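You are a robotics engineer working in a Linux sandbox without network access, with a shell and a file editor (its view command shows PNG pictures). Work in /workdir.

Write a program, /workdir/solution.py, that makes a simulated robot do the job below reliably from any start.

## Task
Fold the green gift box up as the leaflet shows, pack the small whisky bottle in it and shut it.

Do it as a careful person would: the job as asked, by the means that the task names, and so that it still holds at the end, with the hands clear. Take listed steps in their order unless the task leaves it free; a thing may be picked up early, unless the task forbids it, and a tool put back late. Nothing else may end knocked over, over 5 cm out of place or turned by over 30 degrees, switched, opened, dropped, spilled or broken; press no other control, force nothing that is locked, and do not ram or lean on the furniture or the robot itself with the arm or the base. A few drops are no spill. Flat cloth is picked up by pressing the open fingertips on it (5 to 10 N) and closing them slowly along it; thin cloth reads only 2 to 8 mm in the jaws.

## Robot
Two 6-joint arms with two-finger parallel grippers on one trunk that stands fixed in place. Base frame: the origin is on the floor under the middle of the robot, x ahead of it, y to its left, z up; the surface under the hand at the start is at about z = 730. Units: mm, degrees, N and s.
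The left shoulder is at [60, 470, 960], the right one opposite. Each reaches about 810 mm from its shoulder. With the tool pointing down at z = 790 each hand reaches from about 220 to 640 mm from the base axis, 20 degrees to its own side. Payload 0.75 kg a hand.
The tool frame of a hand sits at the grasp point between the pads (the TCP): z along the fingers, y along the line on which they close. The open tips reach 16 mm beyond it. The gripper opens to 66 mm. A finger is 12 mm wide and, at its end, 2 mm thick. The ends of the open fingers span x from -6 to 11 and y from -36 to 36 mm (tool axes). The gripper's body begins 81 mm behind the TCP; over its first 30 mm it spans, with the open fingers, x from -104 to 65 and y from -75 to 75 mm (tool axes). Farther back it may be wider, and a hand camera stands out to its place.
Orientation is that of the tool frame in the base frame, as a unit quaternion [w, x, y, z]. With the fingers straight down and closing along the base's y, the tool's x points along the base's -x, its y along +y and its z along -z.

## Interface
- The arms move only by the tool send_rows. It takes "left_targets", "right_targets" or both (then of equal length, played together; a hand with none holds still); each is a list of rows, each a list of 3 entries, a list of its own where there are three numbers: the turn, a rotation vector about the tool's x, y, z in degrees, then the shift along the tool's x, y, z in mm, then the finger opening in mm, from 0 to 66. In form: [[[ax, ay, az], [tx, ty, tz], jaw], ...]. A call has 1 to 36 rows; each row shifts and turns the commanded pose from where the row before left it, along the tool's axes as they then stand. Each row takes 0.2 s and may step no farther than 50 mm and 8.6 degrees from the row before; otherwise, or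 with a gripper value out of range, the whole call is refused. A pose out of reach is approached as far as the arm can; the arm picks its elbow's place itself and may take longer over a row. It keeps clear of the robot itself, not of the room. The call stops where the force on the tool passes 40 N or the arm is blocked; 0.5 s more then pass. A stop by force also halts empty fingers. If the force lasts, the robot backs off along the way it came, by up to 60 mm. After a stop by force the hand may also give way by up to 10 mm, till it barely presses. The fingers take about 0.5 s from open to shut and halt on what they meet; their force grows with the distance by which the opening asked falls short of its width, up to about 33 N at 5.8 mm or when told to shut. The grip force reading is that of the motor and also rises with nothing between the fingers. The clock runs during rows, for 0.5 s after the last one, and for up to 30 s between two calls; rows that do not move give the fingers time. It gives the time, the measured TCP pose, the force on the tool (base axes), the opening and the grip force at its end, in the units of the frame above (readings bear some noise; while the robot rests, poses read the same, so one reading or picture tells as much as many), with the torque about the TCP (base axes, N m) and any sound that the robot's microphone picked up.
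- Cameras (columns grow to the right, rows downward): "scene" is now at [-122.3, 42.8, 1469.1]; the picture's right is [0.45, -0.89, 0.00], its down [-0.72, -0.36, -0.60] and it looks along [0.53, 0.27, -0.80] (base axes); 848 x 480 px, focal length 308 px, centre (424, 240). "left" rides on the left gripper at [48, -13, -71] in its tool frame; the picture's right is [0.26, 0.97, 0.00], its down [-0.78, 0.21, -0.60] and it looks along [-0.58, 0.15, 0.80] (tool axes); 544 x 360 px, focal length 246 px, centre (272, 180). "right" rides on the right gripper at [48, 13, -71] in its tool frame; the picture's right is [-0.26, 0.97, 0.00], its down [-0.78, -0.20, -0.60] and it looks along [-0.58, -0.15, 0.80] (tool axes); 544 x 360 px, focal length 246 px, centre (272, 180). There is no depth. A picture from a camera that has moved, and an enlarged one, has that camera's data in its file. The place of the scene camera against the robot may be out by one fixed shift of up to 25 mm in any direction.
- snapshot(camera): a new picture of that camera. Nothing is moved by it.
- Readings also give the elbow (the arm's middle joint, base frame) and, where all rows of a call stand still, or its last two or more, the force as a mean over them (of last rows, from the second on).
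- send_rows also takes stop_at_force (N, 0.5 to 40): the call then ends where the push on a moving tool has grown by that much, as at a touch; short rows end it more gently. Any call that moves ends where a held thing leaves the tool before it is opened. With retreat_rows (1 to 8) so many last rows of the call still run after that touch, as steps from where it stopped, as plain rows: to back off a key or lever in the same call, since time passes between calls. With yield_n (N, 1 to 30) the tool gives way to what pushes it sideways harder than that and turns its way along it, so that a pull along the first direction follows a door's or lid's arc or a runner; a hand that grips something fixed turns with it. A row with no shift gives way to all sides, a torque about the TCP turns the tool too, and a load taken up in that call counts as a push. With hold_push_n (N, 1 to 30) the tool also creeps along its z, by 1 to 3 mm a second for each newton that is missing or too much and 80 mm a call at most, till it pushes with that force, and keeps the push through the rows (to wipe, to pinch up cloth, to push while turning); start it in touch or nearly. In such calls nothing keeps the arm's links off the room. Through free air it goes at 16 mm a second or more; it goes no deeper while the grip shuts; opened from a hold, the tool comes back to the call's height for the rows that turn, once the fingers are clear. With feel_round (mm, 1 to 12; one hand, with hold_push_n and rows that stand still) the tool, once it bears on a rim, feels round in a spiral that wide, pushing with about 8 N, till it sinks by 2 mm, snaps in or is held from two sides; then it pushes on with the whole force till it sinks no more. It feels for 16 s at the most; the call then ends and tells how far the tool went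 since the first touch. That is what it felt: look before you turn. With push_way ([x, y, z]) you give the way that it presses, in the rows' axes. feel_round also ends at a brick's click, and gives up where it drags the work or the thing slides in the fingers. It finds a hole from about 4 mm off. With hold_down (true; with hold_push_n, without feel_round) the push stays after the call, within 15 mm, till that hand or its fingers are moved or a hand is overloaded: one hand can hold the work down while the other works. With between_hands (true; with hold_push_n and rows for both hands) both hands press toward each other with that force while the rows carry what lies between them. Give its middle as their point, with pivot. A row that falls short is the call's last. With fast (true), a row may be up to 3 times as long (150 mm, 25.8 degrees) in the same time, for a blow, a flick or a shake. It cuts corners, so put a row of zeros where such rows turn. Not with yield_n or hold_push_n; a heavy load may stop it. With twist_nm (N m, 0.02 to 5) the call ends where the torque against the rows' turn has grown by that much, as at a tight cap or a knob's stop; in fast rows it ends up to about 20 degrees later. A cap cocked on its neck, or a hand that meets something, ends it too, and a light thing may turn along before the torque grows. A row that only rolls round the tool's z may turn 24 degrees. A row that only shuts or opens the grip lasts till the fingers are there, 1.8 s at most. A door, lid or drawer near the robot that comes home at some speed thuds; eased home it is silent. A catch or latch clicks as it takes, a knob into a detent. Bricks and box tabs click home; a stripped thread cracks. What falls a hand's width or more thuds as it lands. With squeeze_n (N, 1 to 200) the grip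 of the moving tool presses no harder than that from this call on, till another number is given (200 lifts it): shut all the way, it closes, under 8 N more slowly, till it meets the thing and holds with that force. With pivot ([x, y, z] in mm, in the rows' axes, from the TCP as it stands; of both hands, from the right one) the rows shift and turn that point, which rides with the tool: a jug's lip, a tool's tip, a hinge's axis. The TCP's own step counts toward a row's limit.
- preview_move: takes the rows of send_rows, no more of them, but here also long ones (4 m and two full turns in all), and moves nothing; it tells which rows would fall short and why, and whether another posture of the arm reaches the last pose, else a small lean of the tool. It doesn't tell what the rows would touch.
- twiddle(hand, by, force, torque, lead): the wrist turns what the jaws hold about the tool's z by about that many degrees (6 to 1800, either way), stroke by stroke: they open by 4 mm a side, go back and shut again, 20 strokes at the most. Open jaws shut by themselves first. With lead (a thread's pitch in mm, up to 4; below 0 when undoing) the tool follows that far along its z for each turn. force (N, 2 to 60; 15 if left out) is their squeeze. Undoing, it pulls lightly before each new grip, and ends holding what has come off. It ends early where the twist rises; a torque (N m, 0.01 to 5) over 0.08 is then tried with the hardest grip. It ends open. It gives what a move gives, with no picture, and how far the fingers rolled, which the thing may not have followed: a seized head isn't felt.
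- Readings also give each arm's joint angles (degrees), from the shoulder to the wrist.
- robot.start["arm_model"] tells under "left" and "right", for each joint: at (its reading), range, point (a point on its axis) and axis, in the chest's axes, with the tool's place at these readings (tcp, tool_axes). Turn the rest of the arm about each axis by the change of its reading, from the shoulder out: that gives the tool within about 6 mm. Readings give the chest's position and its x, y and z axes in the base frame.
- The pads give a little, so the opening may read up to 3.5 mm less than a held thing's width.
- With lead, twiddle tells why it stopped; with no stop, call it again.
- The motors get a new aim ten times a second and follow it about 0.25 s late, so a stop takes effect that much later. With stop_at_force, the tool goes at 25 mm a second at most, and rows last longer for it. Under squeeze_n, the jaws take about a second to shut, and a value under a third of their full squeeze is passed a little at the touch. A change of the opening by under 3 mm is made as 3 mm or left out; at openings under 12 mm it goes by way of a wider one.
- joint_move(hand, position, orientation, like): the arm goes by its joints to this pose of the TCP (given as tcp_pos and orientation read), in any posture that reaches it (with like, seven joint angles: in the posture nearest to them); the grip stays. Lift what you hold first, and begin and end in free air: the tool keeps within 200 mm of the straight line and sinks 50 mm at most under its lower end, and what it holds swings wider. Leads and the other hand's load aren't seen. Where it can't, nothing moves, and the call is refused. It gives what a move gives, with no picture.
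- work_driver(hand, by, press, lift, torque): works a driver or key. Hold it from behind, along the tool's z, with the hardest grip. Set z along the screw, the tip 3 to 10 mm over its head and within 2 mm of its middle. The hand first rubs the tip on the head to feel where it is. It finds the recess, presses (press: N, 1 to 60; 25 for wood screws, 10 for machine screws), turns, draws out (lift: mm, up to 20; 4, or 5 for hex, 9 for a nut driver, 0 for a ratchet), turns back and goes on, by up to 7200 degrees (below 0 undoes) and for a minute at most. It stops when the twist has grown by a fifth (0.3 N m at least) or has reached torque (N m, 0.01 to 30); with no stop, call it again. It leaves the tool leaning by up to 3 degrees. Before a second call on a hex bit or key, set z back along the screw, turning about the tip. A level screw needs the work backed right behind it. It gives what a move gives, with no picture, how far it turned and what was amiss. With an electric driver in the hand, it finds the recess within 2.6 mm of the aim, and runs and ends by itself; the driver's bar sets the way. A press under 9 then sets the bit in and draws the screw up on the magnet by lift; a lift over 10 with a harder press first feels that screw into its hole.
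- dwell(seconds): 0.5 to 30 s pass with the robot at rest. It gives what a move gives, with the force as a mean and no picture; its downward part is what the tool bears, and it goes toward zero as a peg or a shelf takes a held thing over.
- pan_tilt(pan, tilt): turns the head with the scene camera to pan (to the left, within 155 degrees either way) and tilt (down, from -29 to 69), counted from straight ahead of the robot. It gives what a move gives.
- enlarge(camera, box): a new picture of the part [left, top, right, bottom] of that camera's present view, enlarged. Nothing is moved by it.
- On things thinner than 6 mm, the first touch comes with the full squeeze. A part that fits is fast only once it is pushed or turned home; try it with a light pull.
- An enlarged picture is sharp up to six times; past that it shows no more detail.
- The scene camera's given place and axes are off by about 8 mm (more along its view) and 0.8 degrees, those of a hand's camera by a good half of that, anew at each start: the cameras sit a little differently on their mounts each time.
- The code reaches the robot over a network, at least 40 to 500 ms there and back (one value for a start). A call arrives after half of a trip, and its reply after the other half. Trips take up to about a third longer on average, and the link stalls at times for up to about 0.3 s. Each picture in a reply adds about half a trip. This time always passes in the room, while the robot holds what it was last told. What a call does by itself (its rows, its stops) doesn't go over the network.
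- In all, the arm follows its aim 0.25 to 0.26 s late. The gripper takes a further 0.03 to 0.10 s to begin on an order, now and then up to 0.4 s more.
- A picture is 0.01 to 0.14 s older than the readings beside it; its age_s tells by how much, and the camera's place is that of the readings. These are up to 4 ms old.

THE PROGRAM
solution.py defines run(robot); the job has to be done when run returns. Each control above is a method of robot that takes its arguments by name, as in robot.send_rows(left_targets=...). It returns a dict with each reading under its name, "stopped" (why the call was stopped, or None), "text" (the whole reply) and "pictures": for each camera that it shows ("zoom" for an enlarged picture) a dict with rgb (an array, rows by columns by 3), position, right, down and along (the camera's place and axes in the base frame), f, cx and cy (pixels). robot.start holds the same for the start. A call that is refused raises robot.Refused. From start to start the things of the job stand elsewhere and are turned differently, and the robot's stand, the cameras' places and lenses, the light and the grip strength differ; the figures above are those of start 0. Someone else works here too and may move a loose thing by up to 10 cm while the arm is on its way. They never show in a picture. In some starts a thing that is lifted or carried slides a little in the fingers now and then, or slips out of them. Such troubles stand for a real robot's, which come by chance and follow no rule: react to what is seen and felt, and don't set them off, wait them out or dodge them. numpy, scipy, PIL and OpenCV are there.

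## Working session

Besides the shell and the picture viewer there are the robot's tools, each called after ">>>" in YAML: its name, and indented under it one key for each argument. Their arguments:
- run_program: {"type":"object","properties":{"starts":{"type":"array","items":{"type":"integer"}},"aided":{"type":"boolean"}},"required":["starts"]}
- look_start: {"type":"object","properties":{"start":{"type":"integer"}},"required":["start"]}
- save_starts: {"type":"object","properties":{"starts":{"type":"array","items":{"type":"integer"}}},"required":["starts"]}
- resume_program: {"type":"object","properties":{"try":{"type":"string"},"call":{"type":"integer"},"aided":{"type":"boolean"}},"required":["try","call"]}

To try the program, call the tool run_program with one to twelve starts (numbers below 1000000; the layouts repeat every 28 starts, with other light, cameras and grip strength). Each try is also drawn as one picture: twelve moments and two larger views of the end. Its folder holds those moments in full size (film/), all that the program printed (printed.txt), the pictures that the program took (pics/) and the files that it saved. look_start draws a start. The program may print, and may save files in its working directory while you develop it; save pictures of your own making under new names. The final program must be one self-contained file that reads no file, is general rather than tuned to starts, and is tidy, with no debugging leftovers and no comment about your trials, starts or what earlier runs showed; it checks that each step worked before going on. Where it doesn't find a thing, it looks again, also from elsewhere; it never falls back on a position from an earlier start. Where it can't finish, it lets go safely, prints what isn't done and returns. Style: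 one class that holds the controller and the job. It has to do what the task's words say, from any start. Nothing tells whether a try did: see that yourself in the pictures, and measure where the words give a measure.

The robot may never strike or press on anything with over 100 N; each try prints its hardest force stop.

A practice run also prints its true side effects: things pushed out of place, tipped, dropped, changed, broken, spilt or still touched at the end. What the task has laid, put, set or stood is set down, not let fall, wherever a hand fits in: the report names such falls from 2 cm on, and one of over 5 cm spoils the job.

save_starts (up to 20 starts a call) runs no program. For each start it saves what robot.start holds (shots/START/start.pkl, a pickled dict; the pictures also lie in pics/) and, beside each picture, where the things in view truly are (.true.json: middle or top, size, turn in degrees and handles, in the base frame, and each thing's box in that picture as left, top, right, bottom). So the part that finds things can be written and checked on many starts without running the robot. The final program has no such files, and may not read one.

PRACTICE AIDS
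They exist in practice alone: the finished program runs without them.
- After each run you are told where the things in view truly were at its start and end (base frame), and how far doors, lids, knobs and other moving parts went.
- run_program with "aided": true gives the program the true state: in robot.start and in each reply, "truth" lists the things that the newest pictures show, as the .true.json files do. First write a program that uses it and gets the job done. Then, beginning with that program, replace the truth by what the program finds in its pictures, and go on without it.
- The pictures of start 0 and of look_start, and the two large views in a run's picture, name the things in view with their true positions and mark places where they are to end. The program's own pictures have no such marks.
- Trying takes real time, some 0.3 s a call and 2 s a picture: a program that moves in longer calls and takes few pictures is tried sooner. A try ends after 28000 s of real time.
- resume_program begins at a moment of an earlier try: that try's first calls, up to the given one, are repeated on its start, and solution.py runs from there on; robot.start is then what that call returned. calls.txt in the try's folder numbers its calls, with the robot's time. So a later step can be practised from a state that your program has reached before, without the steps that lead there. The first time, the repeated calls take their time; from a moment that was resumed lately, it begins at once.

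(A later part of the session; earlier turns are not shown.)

```bash
cd /workdir && ls && cat build.sh && wc -l src/* dev/*.py
```

```text
__pycache__
build.sh
dev
ll
pics
runs
shots
showtruth.py
solution.py
src
start0
#!/bin/bash
# ./build.sh dev/exp.py  -> solution.py with dev helpers;  ./build.sh final -> clean program
cd /workdir
if [ "$1" = final ]; then cat src/*.py > solution.py; else cat $(ls src/*.py | grep -v 99_) dev/devbase.py "$@" > solution.py; fi
python3 -m py_compile solution.py
  105 src/00_head.py
  199 src/10_motion.py
   82 src/30_hands.py
   38 src/40_walls.py
   42 dev/blank.py
   60 dev/devbase.py
   51 dev/dry.py
   24 dev/e1.py
   23 dev/e10.py
   20 dev/e11.py
   14 dev/e12.py
   10 dev/e13.py
   29 dev/e2.py
   22 dev/e3.py
   19 dev/e4.py
   18 dev/e5.py
   19 dev/e6.py
   23 dev/e7.py
   14 dev/e8.py
   16 dev/e9.py
   24 dev/hand.py
   25 dev/kin.py
   69 dev/lib0.py
   13 dev/mont.py
    7 dev/off.py
   17 dev/s15.py
   16 dev/t1.py
   13 dev/t2.py
   36 dev/t3.py
   20 dev/t4.py
   17 dev/t5.py
   12 dev/t6.py
   20 dev/t7.py
 1117 total
```

```bash
cd /workdir && cat src/00_head.py src/10_motion.py
```

```text
"""Folds the green roll-end gift box, lays the whisky bottle in it and shuts the lid.

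Lengths are in mm, angles in degrees. The box frame has its origin in the middle of the box's floor at table height,
X along the long side, Y toward the lid and Z up. A hand's pose is that of the point between its fingertips.
"""
from types import SimpleNamespace

import cv2
import numpy as np
from scipy.optimize import least_squares
from scipy.spatial.transform import Rotation

HANDS = ("left", "right")
SIDE = {"left": -1, "right": 1}                          # sign of a hand's own side along the box's X
UP = np.array([0., 0., 1.])
TABLE = 730.
CARD = 1.6
TIP = 16.                                                # the fingertips reach this far beyond the TCP
JOINTS = [0, 1, 3, 4, 5, 6]                              # entries of a joint reading that move
FRICTION = np.array([.22, .70, .45, .15, .10, .35])      # degrees that a joint trails its command
SAG = np.array([0., -.4, .3, 0., -.2, 0.])               # degrees by which a command must lead against gravity
GIVE = np.array([.8, .216, .25, 3., 1.5, 5.])            # degrees that a joint yields per N m

# Right half of the flat blank's outline, from the front wall's notch round to the tuck flap.
OUTLINE = np.array([
    (0, -81.4), (7.8, -84.6), (11, -92.4), (78.4, -92.4), (78.4, -91), (100.5, -89.5), (124.5, -75), (124.5, -56),
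    (121, -52.5), (122.8, -51), (122.8, -48.5), (167, -45.5), (167, 45.5), (122.8, 48.5), (122.8, 51), (121, 52.5),
    (124.5, 56), (124.5, 75), (100.5, 89.5), (78.4, 91), (78.4, 93), (72.6, 93), (72.6, 95), (81, 98), (90.5, 108),
    (105.3, 135.5), (105.3, 175.5), (72.6, 187), (72.6, 192.3), (67.8, 192.3), (67.8, 206), (65.5, 216), (57, 225.5),
    (46, 228.7), (0, 228.7)])


# Panels of the blank: the panel that each hangs on, the middle of its crease, and its outline when flat.
PANELS = {
    "floor": (None, (0, 0), [(80.8, -51), (80.8, 51)]),
    "front": ("floor", (0, -51), [(0, -81.4), (7.8, -84.6), (11, -92.4), (78.4, -92.4), (78.4, -51)]),
    "back": ("floor", (0, 51), [(78.4, 51), (78.4, 93)]),
    "lid": ("back", (0, 93), [(72.6, 93), (72.6, 192.3)]),
    "tuck": ("lid", (0, 192.3), [(67.8, 192.3), (67.8, 206), (65.5, 216), (57, 225.5), (46, 228.7)])}
PANELS = {name: (parent, crease, half + [(-x, y) for x, y in half[::-1] if x])
          for name, (parent, crease, half) in PANELS.items()}
PANELS.update({
    f"{hand} {name}": (parent.format(hand), (side * crease[0], crease[1]), [(side * x, y) for x, y in outline[::side]])
    for hand, side in SIDE.items() for name, (parent, crease, outline) in {
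        "front ear": ("front", (78.4, -72.5), [(78.4, -91), (100.5, -89.5), (124.5, -75), (124.5, -56), (121, -52.5),
                                               (78.4, -52.5)]),
        "back ear": ("back", (78.4, 72.5), [(78.4, 52.5), (121, 52.5), (124.5, 56), (124.5, 75), (100.5, 89.5),
                                            (78.4, 91)]),
        "outer": ("floor", (80.8, 0), [(80.8, -51), (122.8, -51), (122.8, 51), (80.8, 51)]),
        "top": ("{} outer", (122.8, 0), [(122.8, -48.5), (127.7, -48.2), (127.7, 48.2), (122.8, 48.5)]),
        "inner": ("{} top", (127.7, 0), [(127.7, -48.2), (167, -45.5), (167, 45.5), (127.7, 48.2)]),
        "wing": ("lid", (72.6, 142), [(72.6, 95), (81, 98), (90.5, 108), (105.3, 135.5), (105.3, 175.5),
                                      (72.6, 187)])}.items()})


class Failed(Exception):
    """A step could not be done."""


def unit(v):
    v = np.asarray(v, float)
    return v / np.maximum(np.linalg.norm(v, axis=-1, keepdims=True), 1e-9)


def turn(vector):
    """Rotation matrix of a rotation vector in degrees."""
    return cv2.Rodrigues(np.radians(np.asarray(vector, float)))[0]


def turn_of(matrix):
    """Rotation vector in degrees of a rotation matrix."""
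    return np.degrees(Rotation.from_matrix(matrix).as_rotvec())


def nearest_rotation(matrix):
    u, _, vt = np.linalg.svd(matrix)
    return u @ vt


def cross(a, b):
    return a[..., [1, 2, 0]] * b[..., [2, 0, 1]] - a[..., [2, 0, 1]] * b[..., [1, 2, 0]]


def lean(tilt, heading, roll=0.):
    """Tool axes with the fingers `tilt` off straight down toward `heading`; at roll 0 the hand camera is underneath."""
    return turn([0, 0, heading]) @ turn([0, 180 - tilt, 0]) @ turn([0, 0, roll])


def wrap(angle, period=360.):
    return (angle + period / 2) % period - period / 2


def fold(angles):
    """Turn and shift that take each panel from the flat blank to its place at these crease angles."""
    places = {}
    for name, (parent, (x, y), _) in PANELS.items():
        rot, shift = places.get(parent, (np.eye(3), np.zeros(3)))
        if parent:
            crease, outward = np.array([x, y, CARD / 2]), np.array([np.sign(x), 0 if x else np.sign(y), 0])
            bend = turn(cross(outward, UP) * angles.get(name, 0.))
            rot, shift = rot @ bend, shift + rot @ (crease - bend @ crease)
        places[name] = rot, shift
    return places


class GiftBoxJob:
    """Controller for the two arms and the steps of the job."""

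    def __init__(self, robot):
        self.robot = robot
        self.now = dict(robot.start)
        self.arm = {hand: self.new_arm(hand, robot.start["arm_model"][hand]) for hand in HANDS}
        for hand, arm in self.arm.items():
            arm.sent = self.reading(hand)
            arm.q = self.joints(hand)
            arm.goal = self.pose(hand)
        self.box = None

    # ---------------------------------------------------------------- kinematics

    def new_arm(self, hand, model):
        chest = np.array(self.now["chest position"], float)
        axes = nearest_rotation(np.array(model["tool_axes"]).T)
        return SimpleNamespace(
            zero=np.array(model["at"])[JOINTS], limits=np.array(model["range"])[JOINTS],
            points=np.array(model["point"])[JOINTS] + chest, axes=unit(np.array(model["axis"])[JOINTS]),
            tip=np.array(model["tcp"]) + chest + TIP * axes[:, 2], tool=axes,
            offset=np.zeros(6), mount=np.zeros(6), bias=SAG.copy(), band=FRICTION.copy(), way=np.zeros(6),
            jaw=float(self.now[hand + "_grip_width"]), push=np.zeros(3))

    def chain(self, hand, q):
        """Fingertip, tool axes, and the joints' points and axes at the joint angles q."""
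        arm = self.arm[hand]
        rot, shift, points, axes = np.eye(3), np.zeros(3), np.empty((6, 3)), np.empty((6, 3))
        for j in range(6):
            points[j], axes[j] = rot @ arm.points[j] + shift, rot @ arm.axes[j]
            rot = rot @ turn(arm.axes[j] * (q[j] - arm.zero[j]))
            shift = points[j] - rot @ arm.points[j]
        return rot @ arm.tip + shift, rot @ arm.tool, points, axes

    def solve(self, hand, position, axes, q):
        """Joint angles near q that reach a pose, and the miss in mm."""
        low, high = self.arm[hand].limits.T
        for _ in range(50):
            tip, tool, points, spins = self.chain(hand, q)
            miss = np.r_[position - tip, 200 * cv2.Rodrigues(axes @ tool.T)[0].ravel()]
            if np.abs(miss).max() < .03:
                break
            jacobian = np.c_[cross(spins, tip - points), 200 * spins].T
            step = np.degrees(np.linalg.solve(jacobian.T @ jacobian + 16 * np.eye(6), jacobian.T @ miss))
            q = np.clip(q + step / max(1, np.abs(step).max() / 20), low, high)
        return q, np.abs(miss).max()

    def posture(self, hand, position, axes):
        """Joint angles that reach a pose with the elbow up and the wrist bent forward, or None."""
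        arm = self.arm[hand]
        wrist = position - 216 * axes[:, 2] - arm.points[1]
        span = min(np.linalg.norm(wrist) / 606, .98)
        sink = np.degrees(np.arctan2(-wrist[2], np.hypot(*wrist[:2])))
        q = np.array([np.degrees(np.arctan2(wrist[1], wrist[0])), 90 + sink - np.degrees(np.arccos(span)),
                      2 * np.degrees(np.arccos(span)), 0, 0, 0])
        _, tool, _, spins = self.chain(hand, q)
        forearm = np.c_[spins[3], spins[4], cross(spins[3], spins[4])]
        along = axes[:, 2] @ forearm
        q[3:5] = np.degrees([np.arctan2(along[1], -along[2]), np.arccos(np.clip(along[0], -1, 1))])
        q[5] = turn_of(self.chain(hand, q)[1].T @ axes)[2]
        q, miss = self.solve(hand, position, axes, np.clip(q, *arm.limits.T))
        return q if miss < 1 and (np.abs(q[[3, 5]]) < 172).all() else None

    def reading(self, hand):
        """Fingertip pose as the motors tell it."""
        w, x, y, z = self.now[hand + "_orientation"]
        axes = Rotation.from_quat([x, y, z, w]).as_matrix()
        return np.array(self.now[hand + "_tcp_pos"]) + TIP * axes[:, 2], axes

    def joints(self, hand):
        return self.solve(hand, *self.reading(hand), np.array(self.now[hand + "_joint angles"])[JOINTS])[0]

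    def pose(self, hand):
        """Fingertip pose with the joints' offsets taken into account."""
        return self.chain(hand, self.joints(hand) + self.arm[hand].offset)[:2]

    # ---------------------------------------------------------------- motion

    def call(self, control, **arguments):
        reply = getattr(self.robot, control)(**arguments)
        self.now.update(reply)
        return reply

    def row(self, hand, position, axes, jaw, push):
        """Rows that bring a hand to a pose; the command leads each joint by its friction and by the push asked for."""
        arm = self.arm[hand]
        q, miss = self.solve(hand, position, axes, arm.q + arm.offset)
        if miss > 5:
            raise Failed(f"the {hand} hand cannot reach {np.round(position)}")
        tip, _, points, spins = self.chain(hand, q)
        q = q - arm.offset
        moves = np.abs(q - arm.q) > .04
        arm.way = np.where(moves, np.sign(q - arm.q), arm.way)
        arm.q = np.where(moves, q, arm.q)
        lead = arm.bias + arm.way * arm.band + GIVE * (cross(spins, tip - points) @ push) / 1000
        aim, aim_axes = self.chain(hand, np.clip(q + lead, *(arm.limits + [.3, -.3]).T))[:2]
        sent, sent_axes = arm.sent
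        shift = aim - TIP * aim_axes[:, 2] - (sent - TIP * sent_axes[:, 2])
        spin = turn_of(sent_axes.T @ aim_axes)
        count = int(max(np.linalg.norm(shift) // 49.5, np.linalg.norm(spin) // 8.5)) + 1
        arm.sent, arm.goal, arm.jaw, arm.push = (aim, aim_axes), (position, axes), jaw, push
        return [[(spin / count).tolist(), ((sent_axes @ turn(spin * k / count)).T @ shift / count).tolist(), float(jaw)]
                for k in range(count)]

    def play(self, paths, free=True):
        """Runs lists of (position, axes, jaw, push), one entry a row, for one hand or for both together."""
        rows = {hand: [] for hand in paths}
        begin = {hand: self.joints(hand) for hand in paths}
        for hand in paths:
            if not self.arm[hand].push.any():
                self.arm[hand].q = begin[hand]
        for k in range(max(map(len, paths.values()))):
            for hand, path in paths.items():
                if k < len(path):
                    rows[hand] += self.row(hand, *path[k])
            for hand, own in rows.items():
                own += [[[0, 0, 0], [0, 0, 0], self.arm[hand].jaw]] * (max(map(len, rows.values())) - len(own))
        for k in range(0, max(map(len, rows.values())), 36):
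            reply = self.call("send_rows", **{hand + "_targets": own[k:k + 36] for hand, own in rows.items()})
            if reply["stopped"]:
                for hand in paths:
                    arm = self.arm[hand]
                    arm.sent, arm.goal, arm.push = self.reading(hand), self.pose(hand), np.zeros(3)
                raise Failed(reply["stopped"])
        for hand in paths:
            arm = self.arm[hand]
            if free and not arm.push.any():
                q = self.joints(hand)
                short = np.clip(arm.q - q, -.8, .8) * (np.abs(arm.q - begin[hand]) > .1)
                arm.bias += .6 * short
                arm.band = np.clip(arm.band + .15 * short * arm.way, .5 * FRICTION, 1.6 * FRICTION)

    def line(self, start, position=None, axes=None, jaw=None, push=None, speed=25., spin=6., ease=True):
        """Path from a path entry (or a hand's present goal) to a pose, at `speed` mm and `spin` degrees a row."""
        if isinstance(start, str):
            arm = self.arm[start]
            start = (*arm.goal, arm.jaw, arm.push)
        old, old_axes, old_jaw, old_push = start
        new = old if position is None else np.asarray(position, float)
        rotation = np.zeros(3) if axes is None else turn_of(old_axes.T @ axes)
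        push = np.zeros(3) if push is None else np.asarray(push, float)
        rows = max(np.linalg.norm(new - old) / speed, np.linalg.norm(rotation) / spin,
                   np.linalg.norm(push - old_push) / 4, 1)
        parts = np.linspace(0, 1, int(np.ceil(rows)) + 1)[1:]
        if ease and np.linalg.norm(new - old) * parts[0] > 6:
            parts = np.r_[parts[:-1], 1 - .45 * parts[0], 1 - .15 * parts[0], 1]
        return [(old + f * (new - old), old_axes @ turn(f * rotation), old_jaw if jaw is None else jaw,
                 old_push + f * (push - old_push)) for f in parts]

    def swing(self, hand, position, axes, jaw=None):
        """Path through free air along which the joints turn evenly, so that the wrist never meets its stops."""
        arm = self.arm[hand]
        begin, end = self.joints(hand) + arm.offset, self.posture(hand, position, axes)
        if end is None:
            raise Failed(f"the {hand} hand cannot reach {np.round(position)}")
        count = int(max(np.abs(end - begin).max() / 7, np.linalg.norm(position - arm.goal[0]) / 35)) + 1
        parts = np.r_[np.arange(1, count) / count, 1 - .45 / count, 1 - .15 / count, 1]
        path = []
        for f in parts:
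            tip, tool = self.chain(hand, begin + f * (end - begin))[:2]
            tip[2] = max(tip[2], arm.goal[0][2] + f * (position[2] - arm.goal[0][2]))
            path.append((tip, tool, arm.jaw if jaw is None else jaw, np.zeros(3)))
        return path

    def route(self, hand, *legs):
        """Path through several legs, each a dict of the arguments of line()."""
        path = []
        for k, leg in enumerate(legs):
            path += self.line(path[-1] if path else hand, **{"ease": k == len(legs) - 1, **leg})
        return path

    def go(self, hand, position=None, axes=None, jaw=None, free=True, **how):
        self.play({hand: self.line(hand, position, axes, jaw, **how)}, free)

    def miss(self, hand):
        return self.pose(hand)[0] - self.arm[hand].goal[0]

    def settle(self, *hands, within=1.):
        """Corrects free hands until they stand on their goals."""
        for _ in range(4):
            off = [hand for hand in hands if np.linalg.norm(self.miss(hand)) > within]
            if not off:
                return
            self.play({hand: self.line(hand) for hand in off})

    # ---------------------------------------------------------------- box frame

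    def at(self, x, y, z):
        """Point of the box frame in the base frame."""
        return turn([0, 0, self.box[2]]) @ [x, y, z] + [self.box[0], self.box[1], TABLE]

    def local(self, point):
        return (np.asarray(point) - self.at(0, 0, 0)) @ turn([0, 0, self.box[2]])

    def aimed(self, tilt, heading, roll=0.):
        """lean() with the heading counted from the box's X."""
        return lean(tilt, heading + self.box[2], roll)
```

```bash
cd /workdir && cat src/30_hands.py src/40_walls.py dev/devbase.py dev/s15.py dev/e13.py dev/dry.py dev/hand.py
```

```text
    # ---------------------------------------------------------------- ways of using a hand

    def spot(self, panel, x, y, out, angles):
        """Base-frame place of the flat blank's point (x, y), `out` mm off the panel's outer face, at these angles."""
        rot, shift = fold(angles)[panel]
        return self.at(*(rot @ [x, y, -out] + shift))

    def way(self, x, y, z):
        """Direction of the box frame in the base frame."""
        return turn([0, 0, self.box[2]]) @ [x, y, z]

    @staticmethod
    def lower_pad(point, axes, jaw):
        """Where a hand stands when the end of its lower finger's pad is at the point."""
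        return point + axes[:, 1] * np.sign(axes[2, 1]) * jaw / 2

    def approach(self, hand, position, axes, jaw, *more):
        """Swings a free hand to a pose, goes on through more points and settles on the last."""
        path = self.swing(hand, position, axes, jaw)
        for k, point in enumerate(more):
            path += self.line(path[-1], point, speed=20., ease=k == len(more) - 1)
        self.play({hand: path})
        self.settle(hand)

    def withdraw(self, hand, *shifts):
        """Takes a hand off the work by these steps along the box's axes, and up to where it waits."""
        position, axes = self.pose(hand)
        self.arm[hand].goal = position, axes
        steps = position + np.cumsum([self.way(*shift) for shift in shifts], axis=0)
        self.play({hand: self.route(hand, *[dict(position=step, speed=20. if k else 8.) for k, step in enumerate(steps)])},
                  free=False)
        side = -SIDE[hand]
        self.play({hand: self.swing(hand, np.array([370., 250. * side, TABLE + 210]), lean(20, -70 * side))})

    def hold(self, hand, x, y, axes, jaw=60., force=22.):
        """Presses the blank on the table with both open fingertips."""
        self.approach(hand, self.at(x, y, 14) - 130 * axes[:, 2], axes, jaw, self.at(x, y, 14))
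        self.go(hand, self.at(x, y, CARD + 6 * abs(axes[2, 0])), push=[0, 0, -force], speed=4.)

    def bear(self, hand, way, within=.7):
        """Pushes harder or less hard along a direction until a loaded hand stands on its goal."""
        for _ in range(5):
            short = -self.miss(hand) @ way
            if abs(short) < within:
                return
            self.go(hand, push=self.arm[hand].push + np.clip(.7 * short, -3, 3) * way)

    def pry(self, hand, x, y, heading, roll, jaw):
        """Gets a finger's pad under the edge of a flat flap at (x, y), pushing along `heading`, and lifts it a little.

        The first stroke mostly slips over the edge but leaves a gap, into which the next one gets."""
        axes, inward = self.aimed(12, heading, roll), self.way(*turn([0, 0, heading])[:, 0])
        edge = self.lower_pad(self.at(x, y, .3), axes, jaw)
        self.approach(hand, edge - 30 * inward + 90 * UP, axes, jaw, edge - 5 * inward + 8 * UP)
        for attempt in range(10):
            gap = 4 + attempt // 2
            self.go(hand, edge - gap * inward + 6 * UP)
            self.settle(hand)
            self.play({hand: self.route(hand, dict(position=edge - gap * inward, push=-2.5 * UP, speed=3.),
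                                        dict(position=edge, push=3.3 * inward - 1.5 * UP, speed=1.5),
                                        dict(push=3.3 * inward - .7 * UP))})
            touch = self.pose(hand)[0]
            self.go(hand, edge + inward + 7 * UP, push=3 * inward, speed=2.5, ease=False)
            moved = self.pose(hand)[0] - touch
            print('pry', attempt, self.local(touch - edge + self.at(x, y, 0)), moved @ turn([0, 0, self.box[2]]))
            if moved @ inward < 2.5 and moved[2] > 2.5:
                return axes
            self.go(hand, edge - 8 * inward + 9 * UP, speed=5., free=False)
        raise Failed("no finger got under the flap")

    def drag(self, hand, x, y, axes, jaw, goal):
        """Slides the box to the pose `goal` under the open fingertips."""
        self.hold(hand, x, y, axes, jaw, force=9.)
        grip, own = self.local(self.pose(hand)[0]), turn([0, 0, -self.box[2]]) @ axes
        grip[2] = self.arm[hand].goal[0][2] - TABLE
        self.box = np.array(goal, float)
        way = unit(self.at(*grip) - self.pose(hand)[0]) * [1, 1, 0]
        path = self.line(hand, push=2.5 * way - 9 * UP)
        path += self.line(path[-1], self.at(*grip), turn([0, 0, goal[2]]) @ own, push=path[-1][3], speed=10., spin=3.)
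        self.play({hand: path})
        self.go(hand, push=-9 * UP)

    # ---------------------------------------------------------------- front and back walls

    def raise_front(self):
        """Lifts the front wall and bends it well past upright, since the crease springs back by about half."""
        hand, x, jaw = "left", 32., 28.
        self.pry(hand, x, -92.4, 90, -90, jaw)
        path = []
        for angle in np.r_[15:160:5, 162]:
            axes = self.aimed(np.interp(angle, [15, 100], [12, 25]), 90, -90)
            point = self.spot("front", x, np.interp(angle, [60, 100], [-92.4, -85]), 0, {"front": angle})
            inward, across = turn([-angle, 0, 0])[:, 1:].T
            push = np.interp(angle, [15, 50, 80], [3, 2, 0]) * inward + angle / 60 * across
            path.append((self.lower_pad(point, axes, jaw), axes, jaw, self.way(*push)))
        self.play({hand: path})
        self.bear(hand, -UP)
        self.peek('front max'); self.show(hand)
        self.play({hand: [(*entry[:3], np.zeros(3)) for entry in path[-2:10:-2]]}, free=False)
        self.withdraw(hand, (0, -20, 10), (0, -20, 80))

    def lift_back(self):
        """Lifts the lid by its far end until the back wall stays half up."""
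        hand, jaw = "right", 50.
        self.pry(hand, 0, 228.7, -90, 90, jaw)
        stations = [(227, 14, 20, 1.5), (222, 17, 32, 1), (210, 20, 45, .5), (195, 24, 50, .5)]
        for y, z, tilt, push in stations:
            axes = self.aimed(tilt, -90, 90)
            self.go(hand, self.lower_pad(self.at(0, y, z), axes, jaw), axes, push=self.way(0, -push, 0), speed=3., spin=3.)
            self.peek(f'under {y}',self.at(0,150,20)); self.show(hand)
        path = []
        for angle in range(10, 86, 3):
            axes = self.aimed(np.interp(angle, [10, 85], [50, 35]), -90, 90)
            point = self.spot("lid", 0, 195, 0, {"back": angle, "lid": np.interp(angle, [0, 25, 50, 85], [0, 17, 18, 28])})
            path.append((self.lower_pad(point, axes, jaw), axes, jaw, np.zeros(3)))
        for k in range(0, len(path), 9):
            self.play({hand: path[k:k + 9]}, free=False); self.peek('lift', self.at(0,80,60)); self.show(hand)
        self.play({hand: path[-2:4:-2]}, free=False)
        self.withdraw(hand, (0, 60, 10), (0, 10, 60))


import pickle, builtins, time
np.set_printoptions(precision=1,suppress=True,linewidth=200)
_LOG=open('log.txt','w')
def print(*a,**k): builtins.print(*a,**k,file=_LOG,flush=True)
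SHORT={'front wall':'F','back wall':'B','lid':'lid','tuck flap':'tuck','left lid wing':'wL','right lid wing':'wR','left front ear':'efL','right front ear':'efR','left back ear':'ebL','right back ear':'ebR','left outer wall':'oL','right outer wall':'oR','left wall top':'tL','right wall top':'tR','left inner wall':'iL','right inner wall':'iR'}
def _proj(p,P):
    d=np.array(P,float)-p['position']; z=d@p['along']
    return np.stack([p['cx']+p['f']*(d@p['right'])/z,p['cy']+p['f']*(d@p['down'])/z],-1)
class Dev(GiftBoxJob):
    scn=None
    def call(s,control,**a):
        r=super().call(control,**a); s.ncall=getattr(s,'ncall',0)+1
        if 'scene' in r.get('pictures',{}): s.scn=r['pictures']['scene']
        for l in r.get('text','').split('\n'):
            if any(w in l for w in('sound','click','thud','short','heard','crack','slid','clear')): print('  !!',l[:200])
        return r
    def tr(s):
        o={}
        for t in s.now.get('truth',[]):
            if 'now' in t and 'gift' in t['name']: o[SHORT[t['name'][15:]]]=round(t['now'],1 if abs(t['now'])<10 else None)
            elif t['name']=='green gift box': o['box']=(*t['centre'],t['yaw'],t['tilt'])
            elif 'whisky' in t['name']: o['bottle']=(*t['centre'],t['yaw'],t['tilt'])
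        return o
    def peek(s,tag="",P=None,w=190):
        if s.scn is None: s.call('snapshot',camera='scene')
        c=_proj(s.scn,s.at(0,0,30) if P is None else P); h=w*480/848
        s.call('enlarge',camera='scene',box=[int(c[0]-w/2),int(c[1]-h/2),int(c[0]+w/2),int(c[1]+h/2)])
        o=s.tr()
        if 'box' in o: o['box']=str(s.truepose())+(f" z{o['box'][2]} tilt{o['box'][4]}" if o['box'][4] else '')
        print(f'#{s.ncall}',tag,' '.join(f'{k}={o[k]}' for k in sorted(o) if o[k]!=0 and (k!='bottle' or getattr(s,'showb',0)))); return o
    def show(s,h,tag=''):
        R=turn([0,0,s.box[2]])
        print(f'#{s.ncall}',tag,h[0],'at',s.local(s.pose(h)[0]),'miss',s.miss(h)@R,'F',np.array(s.now[h+'_force'])@R,'w',s.now[h+'_grip_width'])
    def angles(s):
        return {t['name'][15:].replace(' wall top',' top').replace(' wall','').replace(' lid wing',' wing').replace(' flap',''):t['now'] for t in s.now.get('truth',[]) if 'now' in t and 'gift' in t['name']}
    def truepose(s):
        a=s.angles(); pl=fold(a); A=[];B=[]
        for t in s.now['truth']:
            if 'now' in t and 'gift' in t['name']:
                n=t['name'][15:].replace(' wall top',' top').replace(' wall','').replace(' lid wing',' wing').replace(' flap','')
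                p=PANELS[n][0]; ok=True
                while p!='floor': ok&=p in a; p=PANELS[p][0]
                if ok: A.append((pl[n][0]@[*PANELS[n][1],.8]+pl[n][1])[:2]); B.append(t['pivot'][:2])
        A=np.array(A)@[1,1j];B=np.array(B)@[1,1j]
        y=np.angle(((B-B.mean())*(A-A.mean()).conj()).sum()); c=B.mean()-np.exp(1j*y)*A.mean()
        return np.array([c.real,c.imag,np.degrees(y)])
    def truebox(s):
        s.box=s.truepose()+s.shift
    def save(s,name):
        pickle.dump({k:v for k,v in s.__dict__.items() if k not in('robot',)},open(f'state_{name}.pkl','wb')); print('saved',name,'at call',s.ncall)
    @classmethod
    def load(cls,robot,path):
        s=cls.__new__(cls); s.__dict__.update(pickle.load(open(path,'rb'))); s.robot=robot; s.now.update(robot.start); return s
def quiet(j):
    j.call('pan_tilt',pan=-120,tilt=-20); j.call('snapshot',camera='scene')
def locate(s,tag='',w=200):
    s.peek(tag,s.at(0,30,20),w); s.truebox()
Dev.locate=locate
def setup15(robot):
    j=Dev(robot)
    j.arm['left'].offset=np.array([-1.12,-.19,.2,1.31,1.36,.2]); j.arm['right'].offset=np.array([.27,.11,-.1,1.03,-1.63,2.46])
    for h in HANDS: j.arm[h].goal=j.pose(h)
    j.box=np.array([384,-45.9,-82.73])
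    j.call('pan_tilt',pan=-5,tilt=55)
    j.peek('start',w=200); j.shift=j.box-j.truepose()
    return j
L,R='left','right'
def hold(j,h,x,y,f=20,jaw=45,tilt=40,heading=None):
    ax=j.aimed(tilt,(0 if h==L else 180) if heading is None else heading,0)
    j.play({h:j.swing(h,j.at(x,y,70),ax,jaw)})
    j.go(h,j.at(x,y,14)); j.settle(h)
    j.go(h,j.at(x,y,1.6+6*np.sin(np.radians(tilt))),push=[0,0,-f],speed=4); j.show(h,'hold')
def pad(j,tilt,heading,roll,jaw):
    ax=j.aimed(tilt,heading,roll); yy=ax[:,1]*-np.sign(ax[2,1])
    return ax,yy*jaw/2
def run(robot):
    j=setup15(robot); at=j.at
    j.withdraw(R,(0,0,5)); j.withdraw(L,(0,0,5))
    j.drag(L,0,20,j.aimed(20,80,0),60,(400,15,-180)); j.show(L,'dragged'); j.withdraw(L,(0,0,40)); j.locate('P2')
    j.save('p2')
    j.hold(R,32,38,j.aimed(45,-90,0),50); j.locate('held')
    j.raise_front(); j.withdraw(R,(0,0,40)); j.locate('front up'); j.save('front')
    j.hold(L,0,5,j.aimed(22,90,180),60); j.locate('held')
    j.lift_back(); j.locate('back'); j.save('back')
    quiet(j)
# dry run of solution.py on a kinematic mock; reports clearances.  usage: dry.py [start | runs/xxx/state_y.pkl]
import sys,os,pickle,json,glob,numpy as np,builtins
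from scipy.spatial.transform import Rotation as Rot
arg=sys.argv[1] if len(sys.argv)>1 else '15'
os.makedirs('/tmp/dry',exist_ok=True); src=open('/workdir/solution.py').read()
arg=os.path.abspath(arg) if not arg.isdigit() else arg
os.chdir('/tmp/dry'); G={'__name__':'sol'}; exec(compile(src,'solution.py','exec'),G)
sys.path.insert(0,'/workdir/dev'); from hand import *
class Mock:
    class Refused(Exception): pass
    def __init__(s):
        if arg.isdigit():
            s.start=pickle.load(open(f'/workdir/shots/{arg}/start.pkl','rb')); s.start['truth']=json.load(open(glob.glob(f'/workdir/shots/{arg}/pics/*scene.true.json')[0]))['things']; s.off={}
        else:
            st=pickle.load(open(arg,'rb')); s.start=dict(st['now']); s.start['pictures']={'scene':st['scn']}
        s.r=dict(s.start); s.n=0; s.t=0; s.pic=s.start['pictures']['scene']
        s.k=G['GiftBoxJob'].__new__(G['GiftBoxJob']); G['GiftBoxJob'].__init__(s.k,s)
        if not arg.isdigit():
            for h in s.k.arm: s.k.arm[h].sent=st['arm'][h].sent
        s.cmd={h:[a.sent[0]-16*a.sent[1][:,2],a.sent[1]] for h,a in s.k.arm.items()}; s.q={h:a.q for h,a in s.k.arm.items()}; s.jaw={h:s.r[h+'_grip_width'] for h in s.q}
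    def rep(s,**k):
        s.n+=1; return {**s.r,'stopped':None,'text':'','pictures':{},**k}
    def send_rows(s,**a):
        n=max(len(v) for k,v in a.items() if k.endswith('targets')); assert n<=36; w={}
        for i in range(n):
            B={}
            for h in s.q:
                p,R=s.cmd[h]
                if h+'_targets' in a:
                    r=a[h+'_targets'][i]; assert np.linalg.norm(r[0])<=8.6 and np.linalg.norm(r[1])<=50 and 0<=r[2]<=66
                    p=p+R@r[1]; R=R@Rot.from_rotvec(np.radians(r[0])).as_matrix(); s.cmd[h]=[p,R]; s.jaw[h]=r[2]
                    s.q[h],m=s.k.solve(h,p+16*R[:,2],R,s.q[h]); w['reach '+h]=min(w.get('reach '+h,9),5-m if m>1 else 9)
                    x=Rot.from_matrix(R).as_quat(); q=s.q[h]
                    s.r.update({h+'_tcp_pos':p.tolist(),h+'_orientation':[x[3],*x[:3]],h+'_grip_width':r[2],h+'_joint angles':[*q[:2],0,*q[2:]]})
                tip=p+16*R[:,2]; tip[2]=max(tip[2],730)
                B[h]=(tip,R,s.jaw[h],s.k.chain(h,s.q[h])[2])
            for k,v in clearances(B).items(): w[k]=min(w.get(k,999),v)
        s.t+=n*.2+.6
        bad={k:round(float(v)) for k,v in w.items() if v<8}
        if bad: builtins.print('call',s.n+1,bad)
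        return s.rep()
    def snapshot(s,camera): return s.rep(pictures={camera:s.pic})
    def enlarge(s,camera,box): return s.rep(pictures={'zoom':s.pic})
    def pan_tilt(s,**k): return s.rep()
    def dwell(s,**k): return s.rep()
G['Dev'].truebox=lambda s:None
_row=G['GiftBoxJob'].row
def row(s,h,position,axes,jaw,push):
    a=s.arm[h]; a.bias=a.bias*0; a.band=a.band*0; return _row(s,h,position,axes,jaw,push*0+1e-9*push)
G['GiftBoxJob'].row=row
m=Mock(); G['run'](m); print('dry ok: calls',m.n,'time',round(m.t))
import numpy as np
from scipy.spatial import cKDTree
def _box(x0,x1,y0,y1,z0,z1,st=9):
    g=[np.linspace(a,b,int(np.ceil((b-a)/st))+1) for a,b in((x0,x1),(y0,y1),(z0,z1))]; P=np.stack(np.meshgrid(*g),-1).reshape(-1,3)
    return P[((P==[x0,y0,z0])|(P==[x1,y1,z1])).any(1)]
BODY={h:np.r_[_box(-32,32,-75,75,-125,-97),_box(-35,30,-35,35,-216,-125),_box(32,65,s*13-15,s*13+15,-125,-85),_box(-104,-35,-22,22,-158,-112)] for h,s in(('left',-1),('right',1))}
def fingers(jaw,d0=0):
    P=[]
    for d in np.arange(d0,98,5.):
        w=min(6+d*.345,30); t=min(1.8+d*.345,26)
        for x in np.linspace(-w,w,int(w/4)+2):
            for y in(0,t): P+=[(x,jaw/2+y,-d),(x,-jaw/2-y,-d)]
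    return np.array(P)
def cloud(h,tip,R,jaw,d0=0): return np.r_[fingers(jaw,d0),BODY[h]]@R.T+tip
def clearances(B):
    o={};C={}
    for h,(tip,R,jaw,pts) in B.items():
        C[h]=cloud(h,tip,R,jaw); b=BODY[h]@R.T+tip
        o['table '+h]=b[:,2].min()-730
        c=C[h]; o['plate '+h]=np.hypot(np.maximum(c[:,0]-187,0),np.maximum(np.maximum(c[:,2]-835,0),0)).min()
        o['tees '+h]=np.hypot(np.maximum(c[:,1]+TEE,0),np.maximum(c[:,2]-785,0)).min()
    o['hands']=cKDTree(C['left']).query(C['right'],distance_upper_bound=60)[0].min()
    return o
TEE=270
```

```bash
cd /workdir && ls start0/pics pics runs runs/019_start15 | head -80; cat dev/blank.py dev/t7.py dev/off.py dev/mont.py ll
```

```text
pics:

runs:
003_start1
004_start1
005_start15
005_start43
006_start15
006_start43
007_start15
008_start15
009_start15
010_start15
011_start15
012_start15
013_start15
014_start15
015_start15
016_start15
017_start15
018_start15
019_start15

runs/019_start15:
calls.txt
film
film.png
log.txt
pics
printed.txt
solution.py

start0/pics:
000_left.json
000_left.png
000_right.json
000_right.png
000_scene.json
000_scene.png
HALF=np.array([(0,-81.4),(7.8,-84.6),(11,-92.4),(78.4,-92.4),(78.4,-91),(100.5,-89.5),(124.5,-75),(124.5,-56),(121,-52.5),(122.8,-51),(122.8,-48.5),(167,-45.5),
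 (167,45.5),(122.8,48.5),(122.8,51),(121,52.5),(124.5,56),(124.5,75),(100.5,89.5),(78.4,91),(78.4,93),(72.6,93),(72.6,95),(81,98),(90.5,108),(105.3,135.5),(105.3,175.5),(72.6,187),(72.6,192.3),(67.8,192.3),(67.8,206),(65.5,216),(57,225.5),(46,228.7),(0,228.7)])
def outline(half=HALF,step=4.,minlen=8):
    P=np.r_[half,(half*[-1,1])[-2:0:-1]]; pts=[];nrm=[];idx=[]
    for i,(a,b) in enumerate(zip(P,np.roll(P,-1,0))):
        L=np.linalg.norm(b-a)
        if L<minlen: continue
        n=int(L/step); t=(np.arange(n)+.5)/n; t=t[(t*L>1.5)&((1-t)*L>1.5)]
        pts+=list(a+t[:,None]*(b-a)); nrm+=[np.array([(b-a)[1],-(b-a)[0]])/L]*len(t); idx+=[i]*len(t)
    return np.array(pts),np.array(nrm),np.array(idx)
def greenness(rgb):
    f=cv2.GaussianBlur(rgb.astype('f4'),(0,0),.7)
    return (f[...,1]-f[...,0])/(f[...,1]+f[...,0]+8),f.max(-1)
def bil(im,uv): 
    return cv2.remap(im,(uv[...,0]-.5).astype('f4'),(uv[...,1]-.5).astype('f4'),cv2.INTER_LINEAR,borderValue=float('nan'))
def campose(p):
    U,_,V=np.linalg.svd(np.c_[p['right'],p['down'],p['along']]); return np.array(p['position'],float),U@V
def prj(c,R,p,P):
    d=(P-c)@R; return d[...,:2]/np.maximum(d[...,2:],5)*p['f']+[p['cx'],p['cy']]
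def edges(g,v,uv,n,w):
    t=np.arange(-w-3,w+3.01,.5); S=uv[:,None]+n[:,None]*t[:,None]
    G=bil(g,S);V=bil(v,S)
    ins,out=G[:,:-12],G[:,12:]
    cross=(G[:,5:-7]>0)&(G[:,6:-6]<=0)&(ins>.06)&(out<-.03)&(V[:,12:]>.7*V[:,:-12])
    cost=np.where(cross,np.abs(t[6:-6]),1e9); k=cost.argmin(1); i=np.arange(len(k)); ok=cost[i,k]<1e8
    # refine on the steepest step
    a,b=G[i,k+5],G[i,k+6]
    return t[k+5]+.5*a/np.maximum(a-b,1e-6),ok
def pnp(p,box,half=HALF):
    from scipy.optimize import least_squares
    pts,nrm,idx=outline(half); y=np.radians(box[2]); Rb=np.array([[np.cos(y),-np.sin(y)],[np.sin(y),np.cos(y)]])
    W=lambda a:np.c_[a@Rb.T+box[:2],np.full(len(a),731.)]
    P,P2=W(pts),W(pts+nrm*.5); g,v=greenness(p['rgb']); c0,R0=campose(p); x=np.zeros(6)
    f=lambda x,P:prj(c0+x[:3],Rot.from_rotvec(np.radians(x[3:])).as_matrix()@R0,p,P)
    for w in(30,30,20,12,6,3,3):
        uv=f(x,P); T=f(x,W(pts+np.c_[-nrm[:,1],nrm[:,0]]*.5))-uv; n=np.c_[T[:,1],-T[:,0]]; n/=np.linalg.norm(n,axis=1)[:,None]+1e-9
        n*=np.sign(((f(x,P2)-uv)*n).sum(1))[:,None]
        d,ok=edges(g,v,uv,n,w)
        tg=(uv+n*d[:,None])[ok]
        r=least_squares(lambda x:np.r_[((f(x,P[ok])-tg)*n[ok]).sum(1),x/[30,30,30,10,10,10]*w/3],x,loss='cauchy',f_scale=w/5); x=r.x
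    res=r.fun[:-6]; cov=np.linalg.inv(r.jac.T@r.jac)
    return c0+x[:3],Rot.from_rotvec(np.radians(x[3:])).as_matrix()@R0,dict(n=ok.sum(),rms=np.median(np.abs(res)),sd=np.sqrt(np.diag(cov)),uv=f(x,P),ok=ok,tg=tg,idx=idx,pts=pts,nrm=nrm,x=x,res=res,n2=n)
import sys
from scipy.optimize import least_squares
for f in('lib0','kin','blank'): exec(open(f'dev/{f}.py').read().split('_LOG')[0])
np.set_printoptions(precision=2)
for run in sys.argv[1:]:
    D=pickle.load(open(f'/tmp/{run}.pkl','rb')); V=D['views']
    As={h:Arm(D['start']['arm_model'][h],np.array(D['start']['chest position'])) for h in('left','right')}
    for v in V:
        h=v['h'];A=As[h]; v['p']=np.array(v['read'][h+'_tcp_pos']); v['Rt']=quat2R(v['read'][h+'_orientation'])
        v['q']=A.ik(v['p'],v['Rt'],np.array(v['read'][h+'_joint angles'])[A.J])[0]; c,R=campose(v['pic']); v['mc']=v['Rt'].T@(c-v['p']); v['mR']=v['Rt'].T@R
    def res(x):
        out=[]; y=np.radians(x[26]); Rb=np.array([[np.cos(y),-np.sin(y)],[np.sin(y),np.cos(y)]])
        for v in V:
            o=x[:12] if v['h']=='left' else x[12:24]; p,Rt,_,_=As[v['h']].chain(v['q']+o[:6]); i=v['info']
            c=p+Rt@(v['mc']+o[6:9]); Rc=Rt@Rot.from_rotvec(np.radians(o[9:])).as_matrix()@v['mR']
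            P=np.c_[(i['pts']+i['nrm']*x[28])[i['ok']]@Rb.T+x[24:26],np.full(i['n'],731+x[27])]
            out.append(((prj(c,Rc,v['pic'],P)-i['tg'])*i['n2'][i['ok']]).sum(1)*.3)
        return np.r_[np.concatenate(out),x[:24]/np.tile([1,1,1,2,2,2,4,4,4,.4,.4,.4],2)]
    r=least_squares(res,np.r_[np.zeros(24),382,-50,-83,0,0],loss='soft_l1',f_scale=.2)
    print(run,'\n',r.x[:12].round(2).tolist(),'\n',r.x[12:24].round(2).tolist(),'\n',r.x[24:],np.median(abs(r.fun))/.3)
# offline access to the controller
import pickle,glob,types,numpy as np
exec(''.join(open(f).read() for f in sorted(glob.glob('/workdir/src/*.py')) if '99_' not in f))
np.set_printoptions(precision=1,suppress=True,linewidth=200)
def offline(n=15):
    r=types.SimpleNamespace(start=pickle.load(open(f'/workdir/shots/{n}/start.pkl','rb')))
    return GiftBoxJob(r)
import sys
from PIL import Image, ImageDraw
def mont(files,out='/tmp/m.png',cols=2,w=848):
    ims=[Image.open(f).convert('RGB') for f in files]
    h=max(int(im.height*w/im.width) for im in ims)
    rows=(len(ims)+cols-1)//cols
    W=Image.new('RGB',(w*cols,h*rows))
    for i,im in enumerate(ims):
        im=im.resize((w,int(im.height*w/im.width)),Image.LANCZOS); ImageDraw.Draw(im).text((4,4),files[i].split('/')[-1],fill=(255,255,0))
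        W.paste(im,((i%cols)*w,(i//cols)*h))
    W.save(out)
if __name__=='__main__':
    mont(sys.argv[3:],cols=int(sys.argv[1]),w=int(sys.argv[2]))
#!/bin/bash
cat $(ls -d /workdir/runs/* | tail -1)/log.txt | tr -s ' ' | cut -c1-${1:-200}
```

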